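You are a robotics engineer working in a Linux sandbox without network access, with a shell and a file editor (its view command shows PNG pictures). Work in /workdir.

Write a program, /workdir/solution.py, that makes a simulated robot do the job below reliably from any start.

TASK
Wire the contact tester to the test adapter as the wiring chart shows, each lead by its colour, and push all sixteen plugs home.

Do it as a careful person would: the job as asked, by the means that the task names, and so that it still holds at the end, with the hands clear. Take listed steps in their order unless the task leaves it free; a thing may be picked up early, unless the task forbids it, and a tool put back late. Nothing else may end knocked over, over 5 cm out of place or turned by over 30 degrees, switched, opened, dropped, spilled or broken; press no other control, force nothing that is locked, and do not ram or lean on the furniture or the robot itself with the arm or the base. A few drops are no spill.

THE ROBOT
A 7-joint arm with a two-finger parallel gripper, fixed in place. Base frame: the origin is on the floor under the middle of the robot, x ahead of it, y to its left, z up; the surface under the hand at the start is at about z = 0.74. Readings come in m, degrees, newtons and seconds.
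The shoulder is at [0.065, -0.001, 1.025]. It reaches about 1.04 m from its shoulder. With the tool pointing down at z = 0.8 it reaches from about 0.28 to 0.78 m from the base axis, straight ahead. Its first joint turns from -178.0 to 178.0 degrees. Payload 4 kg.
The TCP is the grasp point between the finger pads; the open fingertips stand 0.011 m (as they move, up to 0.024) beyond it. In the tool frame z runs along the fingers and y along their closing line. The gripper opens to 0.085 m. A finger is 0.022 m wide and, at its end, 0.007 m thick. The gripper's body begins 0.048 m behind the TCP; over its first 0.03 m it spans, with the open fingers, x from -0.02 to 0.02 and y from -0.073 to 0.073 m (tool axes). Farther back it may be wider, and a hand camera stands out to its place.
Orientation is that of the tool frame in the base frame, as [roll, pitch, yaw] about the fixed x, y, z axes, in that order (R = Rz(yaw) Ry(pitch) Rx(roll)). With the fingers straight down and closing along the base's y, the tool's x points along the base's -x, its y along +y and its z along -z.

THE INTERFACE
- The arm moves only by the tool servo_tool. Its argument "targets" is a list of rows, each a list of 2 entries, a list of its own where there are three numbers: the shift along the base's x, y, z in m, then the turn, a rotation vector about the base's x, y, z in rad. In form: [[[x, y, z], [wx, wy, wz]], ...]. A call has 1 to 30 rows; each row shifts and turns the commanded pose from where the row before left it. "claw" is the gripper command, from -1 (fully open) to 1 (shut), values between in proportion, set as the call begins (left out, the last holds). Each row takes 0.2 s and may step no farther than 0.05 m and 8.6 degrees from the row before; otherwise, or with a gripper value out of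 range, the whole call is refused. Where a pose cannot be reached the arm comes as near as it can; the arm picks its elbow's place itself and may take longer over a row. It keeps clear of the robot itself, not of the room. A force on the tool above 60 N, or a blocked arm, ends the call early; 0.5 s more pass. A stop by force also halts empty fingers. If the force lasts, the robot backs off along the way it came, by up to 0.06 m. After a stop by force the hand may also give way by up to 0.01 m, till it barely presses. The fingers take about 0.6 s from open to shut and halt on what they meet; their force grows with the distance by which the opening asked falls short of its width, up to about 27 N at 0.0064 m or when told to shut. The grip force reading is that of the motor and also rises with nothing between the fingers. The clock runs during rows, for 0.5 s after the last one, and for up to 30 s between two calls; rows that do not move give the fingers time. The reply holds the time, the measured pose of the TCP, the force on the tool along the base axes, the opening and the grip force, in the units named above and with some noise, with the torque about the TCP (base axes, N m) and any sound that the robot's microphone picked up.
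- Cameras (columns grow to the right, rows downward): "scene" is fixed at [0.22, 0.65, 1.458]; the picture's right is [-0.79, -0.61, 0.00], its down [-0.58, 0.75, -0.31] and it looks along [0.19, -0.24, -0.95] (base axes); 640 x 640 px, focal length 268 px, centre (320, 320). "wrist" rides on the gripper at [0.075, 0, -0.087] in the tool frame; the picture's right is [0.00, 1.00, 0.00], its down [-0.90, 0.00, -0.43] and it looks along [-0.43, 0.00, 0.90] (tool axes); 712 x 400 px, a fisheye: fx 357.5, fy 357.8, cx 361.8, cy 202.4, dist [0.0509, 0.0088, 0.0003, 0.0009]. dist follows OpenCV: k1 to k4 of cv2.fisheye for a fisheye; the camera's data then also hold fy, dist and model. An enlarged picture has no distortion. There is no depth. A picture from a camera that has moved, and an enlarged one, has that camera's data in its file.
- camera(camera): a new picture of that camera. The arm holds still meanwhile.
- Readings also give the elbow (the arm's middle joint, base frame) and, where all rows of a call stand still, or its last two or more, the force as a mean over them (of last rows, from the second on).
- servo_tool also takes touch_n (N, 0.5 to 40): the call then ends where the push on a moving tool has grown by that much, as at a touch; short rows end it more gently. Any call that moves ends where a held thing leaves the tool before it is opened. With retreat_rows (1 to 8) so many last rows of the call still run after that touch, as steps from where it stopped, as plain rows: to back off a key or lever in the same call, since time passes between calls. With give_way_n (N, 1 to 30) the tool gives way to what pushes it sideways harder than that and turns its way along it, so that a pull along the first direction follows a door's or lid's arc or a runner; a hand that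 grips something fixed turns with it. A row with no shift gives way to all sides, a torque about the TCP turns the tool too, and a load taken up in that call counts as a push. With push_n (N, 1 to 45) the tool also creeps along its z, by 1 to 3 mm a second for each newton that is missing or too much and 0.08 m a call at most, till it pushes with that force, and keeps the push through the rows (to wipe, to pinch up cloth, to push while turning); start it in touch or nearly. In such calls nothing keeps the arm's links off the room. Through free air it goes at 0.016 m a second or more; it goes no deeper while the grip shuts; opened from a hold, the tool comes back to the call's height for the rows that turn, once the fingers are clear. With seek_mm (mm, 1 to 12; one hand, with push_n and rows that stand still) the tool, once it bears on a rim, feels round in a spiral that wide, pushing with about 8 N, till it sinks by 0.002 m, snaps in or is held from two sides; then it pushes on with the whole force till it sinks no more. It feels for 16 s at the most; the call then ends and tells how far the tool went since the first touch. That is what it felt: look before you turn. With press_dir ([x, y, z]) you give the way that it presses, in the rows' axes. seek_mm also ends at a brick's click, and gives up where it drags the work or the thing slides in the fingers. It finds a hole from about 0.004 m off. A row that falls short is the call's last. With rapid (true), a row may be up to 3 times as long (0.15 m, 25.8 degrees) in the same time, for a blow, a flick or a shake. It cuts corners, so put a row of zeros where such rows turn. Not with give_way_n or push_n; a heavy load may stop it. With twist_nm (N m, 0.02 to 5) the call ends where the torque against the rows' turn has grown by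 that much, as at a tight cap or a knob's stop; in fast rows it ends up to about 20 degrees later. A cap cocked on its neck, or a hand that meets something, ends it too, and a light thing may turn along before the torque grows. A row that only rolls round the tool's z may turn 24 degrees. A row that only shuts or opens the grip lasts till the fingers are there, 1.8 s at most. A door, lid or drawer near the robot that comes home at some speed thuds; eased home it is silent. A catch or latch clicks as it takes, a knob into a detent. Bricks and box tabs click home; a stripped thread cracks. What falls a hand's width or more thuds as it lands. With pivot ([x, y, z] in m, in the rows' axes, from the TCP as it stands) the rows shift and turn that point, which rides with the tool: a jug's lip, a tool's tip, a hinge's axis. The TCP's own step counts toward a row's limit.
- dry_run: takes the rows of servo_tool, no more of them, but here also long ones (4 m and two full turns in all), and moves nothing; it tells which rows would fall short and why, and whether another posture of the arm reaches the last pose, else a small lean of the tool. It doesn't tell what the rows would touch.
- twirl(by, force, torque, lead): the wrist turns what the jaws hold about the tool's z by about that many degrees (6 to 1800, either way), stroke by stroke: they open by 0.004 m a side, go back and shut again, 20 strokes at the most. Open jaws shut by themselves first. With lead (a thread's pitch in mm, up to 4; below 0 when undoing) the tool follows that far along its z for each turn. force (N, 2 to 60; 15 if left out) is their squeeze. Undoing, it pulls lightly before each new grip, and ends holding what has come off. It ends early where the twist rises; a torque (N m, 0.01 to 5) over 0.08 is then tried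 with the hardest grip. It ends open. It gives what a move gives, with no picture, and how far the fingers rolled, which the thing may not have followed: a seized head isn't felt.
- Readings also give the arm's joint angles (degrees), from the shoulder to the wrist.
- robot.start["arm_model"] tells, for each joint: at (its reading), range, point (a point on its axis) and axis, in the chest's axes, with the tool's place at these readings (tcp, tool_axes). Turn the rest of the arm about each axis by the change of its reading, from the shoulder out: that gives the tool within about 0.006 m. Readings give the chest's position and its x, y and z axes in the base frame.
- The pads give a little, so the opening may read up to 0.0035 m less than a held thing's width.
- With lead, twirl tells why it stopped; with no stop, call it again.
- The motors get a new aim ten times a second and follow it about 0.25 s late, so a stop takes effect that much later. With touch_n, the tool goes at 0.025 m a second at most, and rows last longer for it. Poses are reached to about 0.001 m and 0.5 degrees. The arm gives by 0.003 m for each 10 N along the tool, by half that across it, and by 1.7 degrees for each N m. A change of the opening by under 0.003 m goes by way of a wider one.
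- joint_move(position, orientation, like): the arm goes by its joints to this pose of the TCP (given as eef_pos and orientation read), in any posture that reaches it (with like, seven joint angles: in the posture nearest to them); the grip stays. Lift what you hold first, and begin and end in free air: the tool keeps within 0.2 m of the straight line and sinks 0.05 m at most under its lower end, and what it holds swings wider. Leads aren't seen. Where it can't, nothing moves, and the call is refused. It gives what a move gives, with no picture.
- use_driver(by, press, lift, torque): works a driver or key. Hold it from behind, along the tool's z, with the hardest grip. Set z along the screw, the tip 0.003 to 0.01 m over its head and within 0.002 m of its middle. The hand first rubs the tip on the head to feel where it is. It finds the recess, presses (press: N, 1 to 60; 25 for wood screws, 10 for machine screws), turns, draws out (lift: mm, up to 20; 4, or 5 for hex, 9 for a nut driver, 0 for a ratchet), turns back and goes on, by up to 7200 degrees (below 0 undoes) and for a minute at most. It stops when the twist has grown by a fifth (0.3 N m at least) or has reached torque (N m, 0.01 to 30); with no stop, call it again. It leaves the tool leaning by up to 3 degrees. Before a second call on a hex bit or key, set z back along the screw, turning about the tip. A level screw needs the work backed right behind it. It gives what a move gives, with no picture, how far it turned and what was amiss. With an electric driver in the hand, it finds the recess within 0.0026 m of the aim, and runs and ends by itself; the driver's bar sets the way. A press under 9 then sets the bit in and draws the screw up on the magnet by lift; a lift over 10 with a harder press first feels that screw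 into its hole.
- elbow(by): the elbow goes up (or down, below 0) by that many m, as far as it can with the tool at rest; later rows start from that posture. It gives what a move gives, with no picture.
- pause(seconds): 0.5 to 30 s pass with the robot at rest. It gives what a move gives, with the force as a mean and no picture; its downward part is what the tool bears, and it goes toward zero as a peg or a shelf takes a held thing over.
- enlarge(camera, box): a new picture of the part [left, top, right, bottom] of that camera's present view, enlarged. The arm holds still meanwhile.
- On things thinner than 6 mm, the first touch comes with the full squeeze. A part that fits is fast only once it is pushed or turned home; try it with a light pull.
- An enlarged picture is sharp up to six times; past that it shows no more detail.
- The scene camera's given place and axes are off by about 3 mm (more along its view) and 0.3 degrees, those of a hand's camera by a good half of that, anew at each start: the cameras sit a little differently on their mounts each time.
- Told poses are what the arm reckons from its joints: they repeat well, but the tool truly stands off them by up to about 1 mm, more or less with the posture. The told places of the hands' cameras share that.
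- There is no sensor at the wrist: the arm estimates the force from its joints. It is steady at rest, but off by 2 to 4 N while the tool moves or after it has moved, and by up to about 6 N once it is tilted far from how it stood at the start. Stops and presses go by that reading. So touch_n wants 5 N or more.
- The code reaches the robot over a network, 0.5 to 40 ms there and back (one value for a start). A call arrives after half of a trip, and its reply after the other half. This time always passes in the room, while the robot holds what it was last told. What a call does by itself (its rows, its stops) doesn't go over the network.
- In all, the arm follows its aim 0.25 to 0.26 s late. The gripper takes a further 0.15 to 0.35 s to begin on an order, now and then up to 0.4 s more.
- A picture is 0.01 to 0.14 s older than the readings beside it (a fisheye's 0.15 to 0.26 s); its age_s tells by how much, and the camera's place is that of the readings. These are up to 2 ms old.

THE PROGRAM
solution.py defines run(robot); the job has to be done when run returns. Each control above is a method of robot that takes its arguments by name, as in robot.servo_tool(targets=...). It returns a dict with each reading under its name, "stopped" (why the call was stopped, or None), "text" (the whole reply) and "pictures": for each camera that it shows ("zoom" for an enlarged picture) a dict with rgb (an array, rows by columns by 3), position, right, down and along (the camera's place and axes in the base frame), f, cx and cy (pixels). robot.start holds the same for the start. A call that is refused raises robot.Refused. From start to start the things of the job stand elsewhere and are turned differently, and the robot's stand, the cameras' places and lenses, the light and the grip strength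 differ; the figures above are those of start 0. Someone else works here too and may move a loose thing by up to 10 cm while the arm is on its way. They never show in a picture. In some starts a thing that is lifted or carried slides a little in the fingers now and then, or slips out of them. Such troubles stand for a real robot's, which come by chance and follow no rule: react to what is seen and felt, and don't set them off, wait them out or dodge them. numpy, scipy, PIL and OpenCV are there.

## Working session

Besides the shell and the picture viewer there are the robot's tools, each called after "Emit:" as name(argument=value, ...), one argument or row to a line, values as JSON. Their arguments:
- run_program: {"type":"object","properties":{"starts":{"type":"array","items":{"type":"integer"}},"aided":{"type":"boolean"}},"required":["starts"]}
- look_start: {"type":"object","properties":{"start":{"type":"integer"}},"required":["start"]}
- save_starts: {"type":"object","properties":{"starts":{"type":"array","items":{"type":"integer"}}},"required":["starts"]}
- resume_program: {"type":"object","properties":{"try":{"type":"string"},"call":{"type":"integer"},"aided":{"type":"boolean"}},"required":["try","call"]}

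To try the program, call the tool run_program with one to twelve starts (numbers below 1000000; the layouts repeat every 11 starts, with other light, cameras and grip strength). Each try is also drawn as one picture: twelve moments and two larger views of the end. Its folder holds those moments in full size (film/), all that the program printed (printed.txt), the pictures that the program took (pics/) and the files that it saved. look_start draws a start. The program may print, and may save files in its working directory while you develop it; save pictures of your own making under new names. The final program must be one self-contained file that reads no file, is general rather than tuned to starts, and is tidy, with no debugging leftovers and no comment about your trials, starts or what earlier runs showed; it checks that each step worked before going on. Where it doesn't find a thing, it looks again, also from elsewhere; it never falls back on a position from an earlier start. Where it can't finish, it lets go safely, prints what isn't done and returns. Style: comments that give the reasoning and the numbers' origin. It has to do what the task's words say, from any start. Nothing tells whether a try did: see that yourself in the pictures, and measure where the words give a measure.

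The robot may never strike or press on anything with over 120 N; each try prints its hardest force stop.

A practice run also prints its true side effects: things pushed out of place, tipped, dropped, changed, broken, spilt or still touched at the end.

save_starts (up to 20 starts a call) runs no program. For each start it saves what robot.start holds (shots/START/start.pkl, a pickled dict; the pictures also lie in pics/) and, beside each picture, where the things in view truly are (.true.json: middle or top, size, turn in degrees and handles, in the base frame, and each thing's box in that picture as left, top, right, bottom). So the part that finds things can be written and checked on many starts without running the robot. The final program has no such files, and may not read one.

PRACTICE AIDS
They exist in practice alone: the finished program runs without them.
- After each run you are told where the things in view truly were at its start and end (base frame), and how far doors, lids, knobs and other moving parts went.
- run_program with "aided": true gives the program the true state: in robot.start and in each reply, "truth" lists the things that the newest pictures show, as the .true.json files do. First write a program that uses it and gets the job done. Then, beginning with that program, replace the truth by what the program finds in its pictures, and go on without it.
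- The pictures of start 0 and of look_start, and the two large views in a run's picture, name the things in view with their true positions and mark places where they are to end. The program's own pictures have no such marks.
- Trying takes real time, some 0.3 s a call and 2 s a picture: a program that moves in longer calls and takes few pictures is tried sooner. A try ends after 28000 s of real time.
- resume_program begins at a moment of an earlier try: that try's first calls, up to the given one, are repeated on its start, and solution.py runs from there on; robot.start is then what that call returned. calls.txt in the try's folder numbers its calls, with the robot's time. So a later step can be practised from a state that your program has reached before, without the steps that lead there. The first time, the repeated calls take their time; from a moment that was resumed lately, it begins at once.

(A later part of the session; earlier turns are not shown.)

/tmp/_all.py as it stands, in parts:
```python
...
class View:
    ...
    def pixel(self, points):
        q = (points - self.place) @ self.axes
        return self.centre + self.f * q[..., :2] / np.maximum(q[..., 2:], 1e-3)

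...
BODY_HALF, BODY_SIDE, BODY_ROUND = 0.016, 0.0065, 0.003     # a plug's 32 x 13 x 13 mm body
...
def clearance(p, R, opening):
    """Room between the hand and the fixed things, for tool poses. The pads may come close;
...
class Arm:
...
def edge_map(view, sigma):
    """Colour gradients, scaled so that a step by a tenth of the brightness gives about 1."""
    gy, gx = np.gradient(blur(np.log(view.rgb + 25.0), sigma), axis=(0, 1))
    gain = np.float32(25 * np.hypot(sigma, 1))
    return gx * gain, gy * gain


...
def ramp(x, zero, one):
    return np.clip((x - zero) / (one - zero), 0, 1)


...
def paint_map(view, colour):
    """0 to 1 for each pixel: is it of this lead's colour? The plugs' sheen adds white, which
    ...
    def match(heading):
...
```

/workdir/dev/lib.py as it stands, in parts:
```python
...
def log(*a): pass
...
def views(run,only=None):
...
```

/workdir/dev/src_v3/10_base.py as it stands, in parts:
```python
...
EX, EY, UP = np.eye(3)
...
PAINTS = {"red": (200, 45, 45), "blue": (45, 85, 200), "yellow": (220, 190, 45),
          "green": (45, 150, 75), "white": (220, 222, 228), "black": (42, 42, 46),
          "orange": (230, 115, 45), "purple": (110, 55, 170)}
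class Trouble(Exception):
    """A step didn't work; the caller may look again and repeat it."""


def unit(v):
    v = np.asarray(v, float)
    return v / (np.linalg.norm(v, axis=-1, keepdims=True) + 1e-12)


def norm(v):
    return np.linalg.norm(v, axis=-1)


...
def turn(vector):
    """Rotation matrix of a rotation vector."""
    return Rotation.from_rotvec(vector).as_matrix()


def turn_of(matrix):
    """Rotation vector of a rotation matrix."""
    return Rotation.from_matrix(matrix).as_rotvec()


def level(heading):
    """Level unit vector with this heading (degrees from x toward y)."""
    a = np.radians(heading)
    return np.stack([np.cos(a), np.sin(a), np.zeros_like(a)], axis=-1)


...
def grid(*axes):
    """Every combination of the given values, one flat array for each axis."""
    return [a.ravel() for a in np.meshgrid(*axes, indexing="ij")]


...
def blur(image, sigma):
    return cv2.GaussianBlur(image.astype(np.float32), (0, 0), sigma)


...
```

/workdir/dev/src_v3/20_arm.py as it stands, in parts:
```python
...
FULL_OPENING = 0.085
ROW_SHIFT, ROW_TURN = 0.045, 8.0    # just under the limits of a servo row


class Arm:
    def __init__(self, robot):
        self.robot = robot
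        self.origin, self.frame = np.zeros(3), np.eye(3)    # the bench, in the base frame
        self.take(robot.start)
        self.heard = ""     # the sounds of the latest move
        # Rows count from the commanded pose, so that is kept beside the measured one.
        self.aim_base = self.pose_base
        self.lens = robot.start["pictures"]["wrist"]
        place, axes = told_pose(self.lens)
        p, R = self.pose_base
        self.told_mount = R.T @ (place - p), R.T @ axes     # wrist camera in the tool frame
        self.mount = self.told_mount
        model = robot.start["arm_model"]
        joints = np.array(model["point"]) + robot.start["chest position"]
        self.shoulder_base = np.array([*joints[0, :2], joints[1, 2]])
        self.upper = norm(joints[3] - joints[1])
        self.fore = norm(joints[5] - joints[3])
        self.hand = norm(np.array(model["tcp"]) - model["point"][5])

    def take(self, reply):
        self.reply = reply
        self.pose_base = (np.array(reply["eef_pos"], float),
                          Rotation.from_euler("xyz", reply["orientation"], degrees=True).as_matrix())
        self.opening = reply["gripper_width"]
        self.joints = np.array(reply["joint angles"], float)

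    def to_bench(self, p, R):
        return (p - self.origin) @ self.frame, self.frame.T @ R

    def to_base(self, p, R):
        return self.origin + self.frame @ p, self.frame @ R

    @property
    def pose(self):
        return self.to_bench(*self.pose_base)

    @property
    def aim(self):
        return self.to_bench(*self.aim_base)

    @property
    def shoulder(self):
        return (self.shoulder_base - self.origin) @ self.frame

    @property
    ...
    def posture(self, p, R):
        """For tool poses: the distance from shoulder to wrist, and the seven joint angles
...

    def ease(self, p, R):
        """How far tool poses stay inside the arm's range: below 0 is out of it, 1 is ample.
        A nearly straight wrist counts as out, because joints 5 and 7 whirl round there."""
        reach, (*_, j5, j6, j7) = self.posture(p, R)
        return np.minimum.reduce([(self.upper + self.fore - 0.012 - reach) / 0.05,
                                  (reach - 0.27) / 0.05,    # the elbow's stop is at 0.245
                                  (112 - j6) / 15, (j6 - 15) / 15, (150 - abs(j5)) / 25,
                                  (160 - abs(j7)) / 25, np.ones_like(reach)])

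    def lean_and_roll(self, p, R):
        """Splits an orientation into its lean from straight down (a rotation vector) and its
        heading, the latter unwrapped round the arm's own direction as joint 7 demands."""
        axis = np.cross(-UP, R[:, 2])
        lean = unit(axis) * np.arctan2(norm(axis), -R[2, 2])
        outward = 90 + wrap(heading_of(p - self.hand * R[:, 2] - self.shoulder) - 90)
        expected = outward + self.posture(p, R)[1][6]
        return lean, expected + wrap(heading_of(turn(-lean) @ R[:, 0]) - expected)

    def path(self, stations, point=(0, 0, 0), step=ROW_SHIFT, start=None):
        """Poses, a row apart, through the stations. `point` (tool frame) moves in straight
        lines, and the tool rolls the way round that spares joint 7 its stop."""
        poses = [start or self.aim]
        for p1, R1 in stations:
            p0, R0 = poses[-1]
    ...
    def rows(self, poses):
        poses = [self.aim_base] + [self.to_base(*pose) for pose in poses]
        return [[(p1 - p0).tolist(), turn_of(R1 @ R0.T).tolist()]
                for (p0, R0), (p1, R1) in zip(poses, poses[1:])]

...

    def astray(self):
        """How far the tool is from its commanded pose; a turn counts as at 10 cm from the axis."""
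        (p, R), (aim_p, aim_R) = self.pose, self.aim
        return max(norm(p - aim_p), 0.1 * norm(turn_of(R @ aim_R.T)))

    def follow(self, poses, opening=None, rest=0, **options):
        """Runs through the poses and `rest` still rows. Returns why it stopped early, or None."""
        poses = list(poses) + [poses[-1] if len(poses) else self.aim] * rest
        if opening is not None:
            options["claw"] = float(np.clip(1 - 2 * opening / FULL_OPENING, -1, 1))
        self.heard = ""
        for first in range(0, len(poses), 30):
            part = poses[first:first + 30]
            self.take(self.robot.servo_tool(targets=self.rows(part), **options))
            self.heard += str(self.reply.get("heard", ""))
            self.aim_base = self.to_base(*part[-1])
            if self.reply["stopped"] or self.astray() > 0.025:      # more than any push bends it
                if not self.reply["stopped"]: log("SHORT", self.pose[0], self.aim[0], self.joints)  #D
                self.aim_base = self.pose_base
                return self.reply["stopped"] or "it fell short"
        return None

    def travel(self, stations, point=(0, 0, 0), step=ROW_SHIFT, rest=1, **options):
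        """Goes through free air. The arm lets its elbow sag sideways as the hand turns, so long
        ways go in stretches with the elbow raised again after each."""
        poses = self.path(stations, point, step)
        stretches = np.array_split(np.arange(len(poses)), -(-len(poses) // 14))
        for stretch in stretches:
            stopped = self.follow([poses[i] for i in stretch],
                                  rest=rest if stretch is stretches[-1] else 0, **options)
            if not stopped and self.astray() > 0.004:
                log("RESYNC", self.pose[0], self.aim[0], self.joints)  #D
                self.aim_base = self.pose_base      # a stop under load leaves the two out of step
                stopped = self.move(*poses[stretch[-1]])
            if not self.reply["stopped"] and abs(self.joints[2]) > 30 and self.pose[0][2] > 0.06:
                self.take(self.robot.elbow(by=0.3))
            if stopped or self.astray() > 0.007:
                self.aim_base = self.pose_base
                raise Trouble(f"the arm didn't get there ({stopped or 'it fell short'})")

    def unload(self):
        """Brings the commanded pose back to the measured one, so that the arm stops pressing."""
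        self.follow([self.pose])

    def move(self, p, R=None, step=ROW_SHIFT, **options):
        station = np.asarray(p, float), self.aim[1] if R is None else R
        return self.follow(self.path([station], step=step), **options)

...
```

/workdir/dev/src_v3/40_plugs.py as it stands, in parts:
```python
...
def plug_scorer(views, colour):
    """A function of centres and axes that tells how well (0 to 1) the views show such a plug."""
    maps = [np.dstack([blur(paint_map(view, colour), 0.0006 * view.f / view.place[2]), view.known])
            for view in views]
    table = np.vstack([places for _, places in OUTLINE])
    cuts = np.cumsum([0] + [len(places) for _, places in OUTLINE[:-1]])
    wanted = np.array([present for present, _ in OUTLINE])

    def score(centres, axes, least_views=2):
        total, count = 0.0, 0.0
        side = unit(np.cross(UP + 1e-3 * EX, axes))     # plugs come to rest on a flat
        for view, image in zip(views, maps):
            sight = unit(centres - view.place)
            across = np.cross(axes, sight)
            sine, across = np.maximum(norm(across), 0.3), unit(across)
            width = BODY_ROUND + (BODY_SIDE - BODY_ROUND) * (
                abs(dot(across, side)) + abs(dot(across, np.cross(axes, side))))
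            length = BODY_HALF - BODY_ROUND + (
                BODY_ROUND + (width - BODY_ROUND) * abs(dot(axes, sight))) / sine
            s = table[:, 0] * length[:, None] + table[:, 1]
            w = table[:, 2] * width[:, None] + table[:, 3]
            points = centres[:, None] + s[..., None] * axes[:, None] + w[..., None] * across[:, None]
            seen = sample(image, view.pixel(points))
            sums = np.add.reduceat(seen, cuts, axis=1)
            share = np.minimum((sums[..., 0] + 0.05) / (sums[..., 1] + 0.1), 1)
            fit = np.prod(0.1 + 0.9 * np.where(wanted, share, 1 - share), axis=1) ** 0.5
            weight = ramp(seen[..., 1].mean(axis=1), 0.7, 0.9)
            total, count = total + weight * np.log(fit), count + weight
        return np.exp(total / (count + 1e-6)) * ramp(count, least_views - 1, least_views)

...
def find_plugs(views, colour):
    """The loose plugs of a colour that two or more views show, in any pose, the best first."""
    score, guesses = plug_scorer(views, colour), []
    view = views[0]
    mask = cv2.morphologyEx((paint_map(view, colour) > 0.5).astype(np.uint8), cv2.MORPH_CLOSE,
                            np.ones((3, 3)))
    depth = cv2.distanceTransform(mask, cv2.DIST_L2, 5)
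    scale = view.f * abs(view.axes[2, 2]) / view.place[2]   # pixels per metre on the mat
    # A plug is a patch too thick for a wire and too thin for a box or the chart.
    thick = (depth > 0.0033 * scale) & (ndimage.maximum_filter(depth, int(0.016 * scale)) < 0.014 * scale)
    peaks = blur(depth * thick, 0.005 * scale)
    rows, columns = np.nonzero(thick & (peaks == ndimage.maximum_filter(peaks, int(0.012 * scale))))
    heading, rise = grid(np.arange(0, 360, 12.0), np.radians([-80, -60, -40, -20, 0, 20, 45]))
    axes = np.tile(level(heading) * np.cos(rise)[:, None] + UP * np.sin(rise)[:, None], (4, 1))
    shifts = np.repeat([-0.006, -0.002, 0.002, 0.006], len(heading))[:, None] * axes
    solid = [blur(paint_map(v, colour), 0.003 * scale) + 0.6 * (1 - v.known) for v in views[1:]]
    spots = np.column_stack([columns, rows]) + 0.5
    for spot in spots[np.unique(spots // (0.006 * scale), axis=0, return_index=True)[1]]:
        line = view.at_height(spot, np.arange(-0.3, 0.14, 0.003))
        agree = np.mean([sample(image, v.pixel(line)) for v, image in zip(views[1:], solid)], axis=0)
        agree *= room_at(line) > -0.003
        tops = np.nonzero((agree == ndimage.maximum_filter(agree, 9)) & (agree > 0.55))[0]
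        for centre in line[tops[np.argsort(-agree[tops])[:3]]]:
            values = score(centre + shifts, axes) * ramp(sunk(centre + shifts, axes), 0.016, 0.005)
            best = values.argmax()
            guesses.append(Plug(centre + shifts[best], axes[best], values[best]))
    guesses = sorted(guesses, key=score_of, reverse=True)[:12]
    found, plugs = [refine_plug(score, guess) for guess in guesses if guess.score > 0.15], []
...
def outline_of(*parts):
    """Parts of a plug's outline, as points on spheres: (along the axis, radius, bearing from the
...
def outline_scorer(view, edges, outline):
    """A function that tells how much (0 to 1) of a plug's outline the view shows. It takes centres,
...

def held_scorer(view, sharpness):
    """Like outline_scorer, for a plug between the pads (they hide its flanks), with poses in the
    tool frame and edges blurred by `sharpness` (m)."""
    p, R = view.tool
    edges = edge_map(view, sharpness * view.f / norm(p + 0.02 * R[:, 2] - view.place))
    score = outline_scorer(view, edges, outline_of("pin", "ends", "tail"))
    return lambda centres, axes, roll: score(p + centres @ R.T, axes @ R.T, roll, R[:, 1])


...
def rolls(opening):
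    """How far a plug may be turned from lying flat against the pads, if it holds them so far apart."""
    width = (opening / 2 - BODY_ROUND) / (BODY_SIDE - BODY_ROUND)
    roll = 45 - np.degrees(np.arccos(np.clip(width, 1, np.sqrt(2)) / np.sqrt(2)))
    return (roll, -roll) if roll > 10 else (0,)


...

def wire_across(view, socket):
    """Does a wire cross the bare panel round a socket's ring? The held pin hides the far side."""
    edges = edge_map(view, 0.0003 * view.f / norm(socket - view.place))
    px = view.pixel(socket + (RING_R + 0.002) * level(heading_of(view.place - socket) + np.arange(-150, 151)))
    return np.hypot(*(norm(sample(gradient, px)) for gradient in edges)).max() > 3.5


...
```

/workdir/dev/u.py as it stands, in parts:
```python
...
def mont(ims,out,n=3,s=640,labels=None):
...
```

View /workdir/pics/a.png

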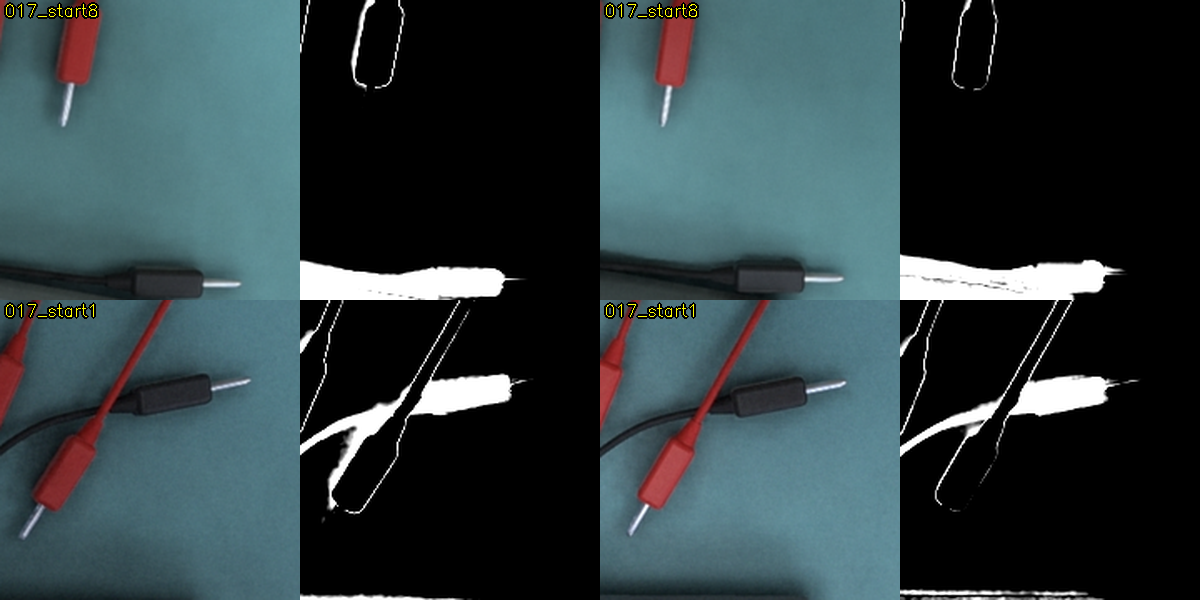

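```bash
cd /workdir; cat > dev/rep.py <<'E'
def rep(f,a,b):
    f='/workdir/src/'+f; s=open(f).read()
    assert s.count(a)==1,(f,s.count(a),a[:80])
    open(f,'w').write(s.replace(a,b))
def between(f,a,z,b):
    "replaces from a up to (not including) z"
    f='/workdir/src/'+f; s=open(f).read()
    assert s.count(a)==1,(f,s.count(a),a[:80])
    i=s.index(a); j=s.index(z,i+1) if z else len(s)
    open(f,'w').write(s[:i]+b+s[j:])
E
cd dev; cat > t.py <<'E'
from rep import *
rep('10_base.py','''may look again and repeat it."""
''','''may look again and repeat it."""


class Snag(Trouble):
    """A wire holds the hand back."""
''')
rep('10_base.py','''def level(heading):''','''def apart(pose, other):
    """The distance between two poses; a turn counts as at 10 cm from its axis."""
    return max(norm(pose[0] - other[0]), 0.1 * norm(turn_of(pose[1] @ other[1].T)))


def level(heading):''')
rep('20_arm.py','''# just under the limits of a servo row
''','''# just under the limits of a servo row
SNAG_N = 7      # above the force reading's own error, below the 11 N that pull a plug out
''')
rep('20_arm.py','''        self.heard = ""     # the sounds of the latest move
''','''        self.heard = ""         # the sounds of the latest move
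        self.pops = 0           # how many plugs were heard to leave their sockets
''')
rep('20_arm.py','''        self.joints = np.array(reply["joint angles"], float)
''','''        self.joints = np.array(reply["joint angles"], float)
        self.touched = "as much as was asked" in (reply.get("stopped") or "")
''')
between('20_arm.py','''    def ease(self''','''    def lean_and_roll''','''    def ease(self, p, R):
        """How far tool poses stay inside the arm's range: below 0 is out of it, 1 is ample.
        A nearly straight wrist counts as out, because joints 5 and 7 whirl round there."""
        reach, (*_, j5, j6, j7) = self.posture(p, R)
        ahead = (p - self.hand * R[..., 2] - self.shoulder)[..., 1]     # of the robot's own stand
        return np.minimum.reduce([(self.upper + self.fore - 0.012 - reach) / 0.05,
                                  (reach - 0.27) / 0.05,    # the elbow's stop is at 0.245
                                  (ahead - 0.11) / 0.05, (112 - j6) / 15, (j6 - 22) / 18,
                                  (115 - abs(j5)) / 25, (160 - abs(j7)) / 25, np.ones_like(reach)])

    def within_reach(self, place, point, R):
        """The tool pose that brings a point of the tool to a place, with axes R or as nearly so as
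        the arm's range and the room allow."""
        lean, roll = grid(np.arange(-20, 71, 5.0), np.arange(-180, 180, 10.0))
        axis = np.cross(unit((place - self.shoulder) * [1, 1, 0]), UP)
        Rs = turn(np.radians(lean)[:, None] * axis) @ turn(np.radians(roll)[:, None] * UP) @ R
        ps = place - Rs @ point
        cost = abs(lean) / 20 + abs(roll) / 30 + 30 * np.maximum(0.35 - self.ease(ps, Rs), 0)
        best = np.argsort(cost)[:60]
        i = best[np.argmin(cost[best] + 20 * (clearance(ps[best], Rs[best], self.opening) < 0.005))]
        return ps[i], Rs[i]

''')
between('20_arm.py','''    def astray(self):''','''    def unload(self)''','''    def follow(self, poses, opening=None, rest=0, **options):
        """Runs through the poses and `rest` still rows. Returns why it stopped early, or None."""
        poses = list(poses) + [poses[-1] if len(poses) else self.aim] * rest
        if opening is not None:
            options["claw"] = float(np.clip(1 - 2 * opening / FULL_OPENING, -1, 1))
        self.heard = ""
        for first in range(0, len(poses), 30):
            part = poses[first:first + 30]
            self.take(self.robot.servo_tool(targets=self.rows(part), **options))
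            self.heard += str(self.reply.get("heard", ""))
            self.pops += str(self.reply.get("heard", "")).count("pop")
            self.aim_base = self.to_base(*part[-1])
            if self.reply["stopped"] or apart(self.pose, self.aim) > 0.025:     # no push bends it so
                if not self.reply["stopped"]: log("SHORT", self.pose[0], self.aim[0], self.joints)  #D
                self.aim_base = self.pose_base
                return self.reply["stopped"] or "it fell short"
        return None

    def travel(self, stations, point=(0, 0, 0), step=ROW_SHIFT, rest=1, feel=False, **options):
        """Goes through free air. The arm lets its elbow sag sideways as the hand turns, so long
        ways go in stretches with the elbow raised again after each. If it is to `feel` for wires
        and one holds it back, it retraces its way till that is slack, and tries once more."""
        poses = [self.aim] + self.path(stations, point, step)
        at, caught, last = 0, None, len(poses) - 1
        if feel:
            options["touch_n"] = SNAG_N
        while at < last:
            end = last if last - at <= 14 else at + min(14, (last - at) // 2)
            before = self.force  #D
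            stopped = self.follow(poses[at + 1:end + 1], rest=rest * (end == last), **options)
            if self.touched:
                here = self.pose
                log("TUG", here[0], self.force - before)  #D
                end = at = min(range(at, end + 1), key=lambda i: apart(poses[i], here))
                while at and apart(poses[at], here) < 0.03:
                    at -= 1
                self.follow(poses[at:max(end, at + 1)][::-1], rest=1)
                if caught and apart(here, caught) < 0.03:
                    raise Snag("a wire holds the hand back")
                caught = here
                continue
            if not stopped and apart(self.pose, self.aim) > 0.004:
                log("RESYNC", self.pose[0], self.aim[0], self.joints)  #D
                self.aim_base = self.pose_base      # a stop under load leaves the two out of step
                stopped = self.move(*poses[end])
            if not self.reply["stopped"] and abs(self.joints[2]) > 30 and self.pose[0][2] > 0.06:
                self.take(self.robot.elbow(by=0.3))
            if stopped or apart(self.pose, self.aim) > 0.007:
                self.aim_base = self.pose_base
                raise Trouble(f"the arm didn't get there ({stopped or 'it fell short'})")
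            at = end

    def contorted(self):
        """Has the wrist flipped or the elbow sunk? Then rows no longer go where `ease` expects."""
        return self.joints[5] < 0 or abs(self.joints[2]) > 70

    def change_posture(self, p, R):
        """Goes to a pose by the joints, ending with the elbow up and the wrist bent forward."""
        place, axes = self.to_base(p, R)
        self.take(self.robot.joint_move(
            position=place.tolist(), like=self.posture(p, R)[1].tolist(),
            orientation=Rotation.from_matrix(axes).as_euler("xyz", degrees=True).tolist()))
        self.aim_base = self.pose_base

''')
rep('20_arm.py','''    @property
    def force(self):
        return np.array(self.reply.get("mean force", self.reply["contact_force"])) @ self.frame

''','''    force = property(lambda self: np.array(self.reply.get("mean force", self.reply["contact_force"])) @ self.frame)  #D
''')
# colours: other leads hide
rep('40_plugs.py','''    maps = [np.dstack([blur(paint_map(view, colour), 0.0006 * view.f / view.place[2]), view.known])
            for view in views]
''','''    maps = []
    for view in views:
        # Where another lead lies, this one may be under it. White and black have look-alikes.
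        others = np.max([paint_map(view, other) for other in PAINTS
                         if other not in (colour, "white", "black")], axis=0)
        uncovered = view.known * (1 - cv2.dilate(others, np.ones((3, 3))))
        paint = blur(paint_map(view, colour), 0.0006 * view.f / view.place[2])
        maps.append(np.dstack([paint * uncovered, uncovered, view.known]))
''')
rep('40_plugs.py','''weight = ramp(seen[..., 1].mean(axis=1), 0.7, 0.9)''','''weight = ramp(seen[..., 2].mean(axis=1), 0.7, 0.9)''')
rep('40_plugs.py','''def held_scorer(view, sharpness):
    """Like outline_scorer, for a plug between the pads (they hide its flanks), with poses in the
    tool frame and edges blurred by `sharpness` (m)."""''','''def plainly_outlined(views, plug):
    """Do the views show the edges of both pin and body? This second opinion helps where the colour
    misleads, as where two plugs touch. The limits lie between what plugs and look-alikes reach."""
    side, fits = unit(np.cross(UP + 1e-3 * EX, plug.axis)), []
    along, aside, swing = (a[:, None] for a in grid(
        [-0.001, 0, 0.001], np.linspace(-0.0012, 0.0012, 7), np.linspace(-0.06, 0.06, 5)))
    poses = plug.centre + along * plug.axis + aside * side, unit(plug.axis + swing * side)
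    for view in views:
        edges = edge_map(view, 0.8)
        both = np.array([outline_scorer(view, edges, outline_of(*parts))(*poses, 0, UP + 1e-3 * EX)
                         for parts in (["pin"], ["ends", "flanks", "tail"])])
        fits.append(both[:, both.sum(axis=0).argmax()])
    return bool(np.all(np.mean(fits, axis=0) > (0.58, 0.48)))


def held_scorer(view, sharpness, parts=("pin", "ends", "tail")):
    """Like outline_scorer, for a plug between the pads (they hide its flanks), with poses in the
    tool frame and edges blurred by `sharpness` (m)."""''')
rep('40_plugs.py','''outline_scorer(view, edges, outline_of("pin", "ends", "tail"))''','''outline_scorer(view, edges, outline_of(*parts))''')
rep('40_plugs.py','''def wire_across(view, socket):''','''def has_moved(view, before, now):
    """Does the held plug's body bear out its new pose? A wire across the pin can fake a move."""
    score, play = held_scorer(view, 0.00016, ("ends", "tail")), np.linspace(-3e-4, 3e-4, 5)[:, None] * EY
    old, new = (max(score(plug.centre + play, plug.axis + 0 * play, roll).max()
                    for roll in rolls(view.opening)) for plug in (before, now))
    log("  body", old, new)  #D
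    return new > old + np.interp(new, (0.55, 0.7), (0.25, 0.1))


def wire_across(view, socket):''')
E
python3 t.py; cat > t.py <<'E'
from lib import *
import re,time
for run,cs in [('017_start1','black|white'),('017_start10','red'),('017_start3','black|white|orange')]:
    d=glob.glob('/workdir/runs/*'+run)[0]; L=[]
    for l in open(d+'/log.txt'):
        m=re.match(r'\[(\d+) \S+\s+(%s) x'%cs,l)
        if m: L.append((int(m[1]),m[2]))
    L=L[:7]
    V=views(run,{n-k for n,_ in L for k in range(0,5)})
    for n,c in L:
        vs=[V[k] for k in sorted(V) if n-4<=k<=n][-2:]
        for p in find_plugs(vs,c):
            o=plainly_outlined(vs,p)
            if o or p.score>0.58: print(run[-2:],n,c,p,o)
E
python3 t.py
```

```text
t1 416 black Plug([ 453.9 -147.1    6.5] h174 up0 s0.82) True
t1 416 black Plug([ 466.3 -117.3    6.5] h172 up0 s0.80) True
t1 416 black Plug([204.  -77.1  95.2] h-139 up-55 s0.61) False
t1 457 black Plug([444.7 -96.1   6.5] h-78 up0 s0.83) True
t1 461 black Plug([103.8  41.   56.5] h9 up0 s0.60) False
t1 470 black Plug([444.2 -95.8   6.5] h-77 up0 s0.82) True
10 1066 red Plug([464.5 -53.5   6.5] h174 up0 s0.84) True
10 1066 red Plug([468.2 -31.3   6.5] h-179 up0 s0.69) True
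10 1081 red Plug([469.3 -30.8  10. ] h-179 up-4 s0.87) True
10 1081 red Plug([467.7 -54.3   6.5] h171 up0 s0.74) True
t3 382 black Plug([ 403.1 -140.3    6.5] h174 up0 s0.85) True
t3 382 black Plug([ 407.2 -100.4    6.5] h174 up0 s0.83) True
t3 382 black Plug([163.1  69.7  47.3] h113 up-20 s0.66) False
t3 420 black Plug([380.8 -80.7   6.5] h-68 up0 s0.83) False
t3 430 black Plug([394.5 -77.1   6.5] h-67 up0 s0.76) True
t3 430 black Plug([162.9  70.1  46.8] h112 up-19 s0.72) False
t3 472 white Plug([-139.   159.3    6.5] h26 up0 s0.94) True
t3 472 white Plug([-121.1  123.6    6.5] h26 up0 s0.93) True
t3 508 white Plug([-82.9 102.4   6.5] h100 up0 s0.94) False
t3 555 orange Plug([-119.2  -15.5    6.5] h1 up0 s0.92) True
t3 555 orange Plug([-105.8  -58.     6.5] h4 up0 s0.92) True
t3 591 orange Plug([-89.1 -90.    6.5] h-119 up0 s0.93) True
```

```bash
cd /workdir/dev; cat > t.py <<'E'
from lib import *
V=views('017_start10',set(range(1094,1099))); vs=[V[k] for k in sorted(V)][-2:]
ims=[]
for v in vs:
    px=v.pixel(np.array([0.47,-0.04,0.0065])).astype(int); s=np.s_[max(0,px[1]-110):px[1]+110,max(0,px[0]-110):px[0]+110]
    ims.append(v.rgb[s]); m=paint_map(v,'red'); ims.append((np.dstack([m]*3)*255).astype(np.uint8)[s])
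mont(ims,'../pics/a.png',4,280,['']*4); print(find_plugs(vs,'red'))
E
python3 t.py
```

```text
[]
```

View /workdir/pics/a.png

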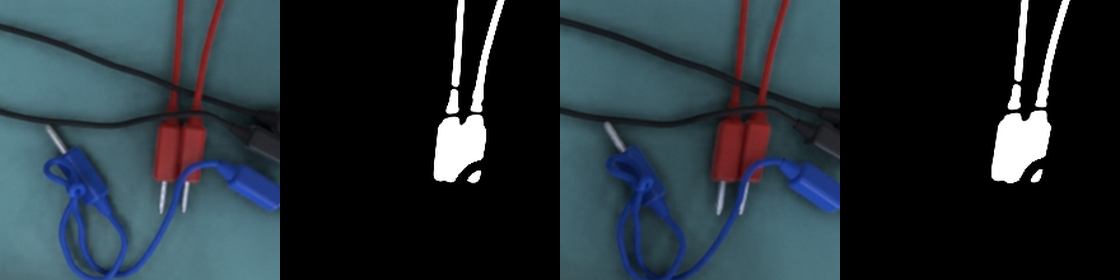

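```bash
cd /workdir/dev; cat > t2.py <<'E'
from rep import *
rep('40_plugs.py','''    thick = (depth > 0.0033 * scale) & (ndimage.maximum_filter(depth, int(0.016 * scale)) < 0.014 * scale)
''','''    thick = (depth > 0.0033 * scale) & (ndimage.maximum_filter(depth, int(0.02 * scale)) < 0.017 * scale)
''')
rep('40_plugs.py','''    spots = np.column_stack([columns, rows]) + 0.5
''','''    spots = np.column_stack([columns, rows]) + 0.5
    pairs = spots[depth[rows, columns] > 0.0105 * scale]    # as wide as two plugs side by side
    spots = np.vstack([spots] + [pairs + BODY_SIDE * scale * level(h)[:2] for h in range(0, 360, 60)])
''')
E
python3 t2.py; sed -i 's/^mont.*$/print([(p,plainly_outlined(vs,p)) for p in find_plugs(vs,"red")])/' t.py; time python3 t.py
```

```text
[(Plug([467.9 -55.1   6.5] h-179 up0 s0.55), False)]
real	0m1.037s
user	0m1.126s
sys	0m0.112s
```

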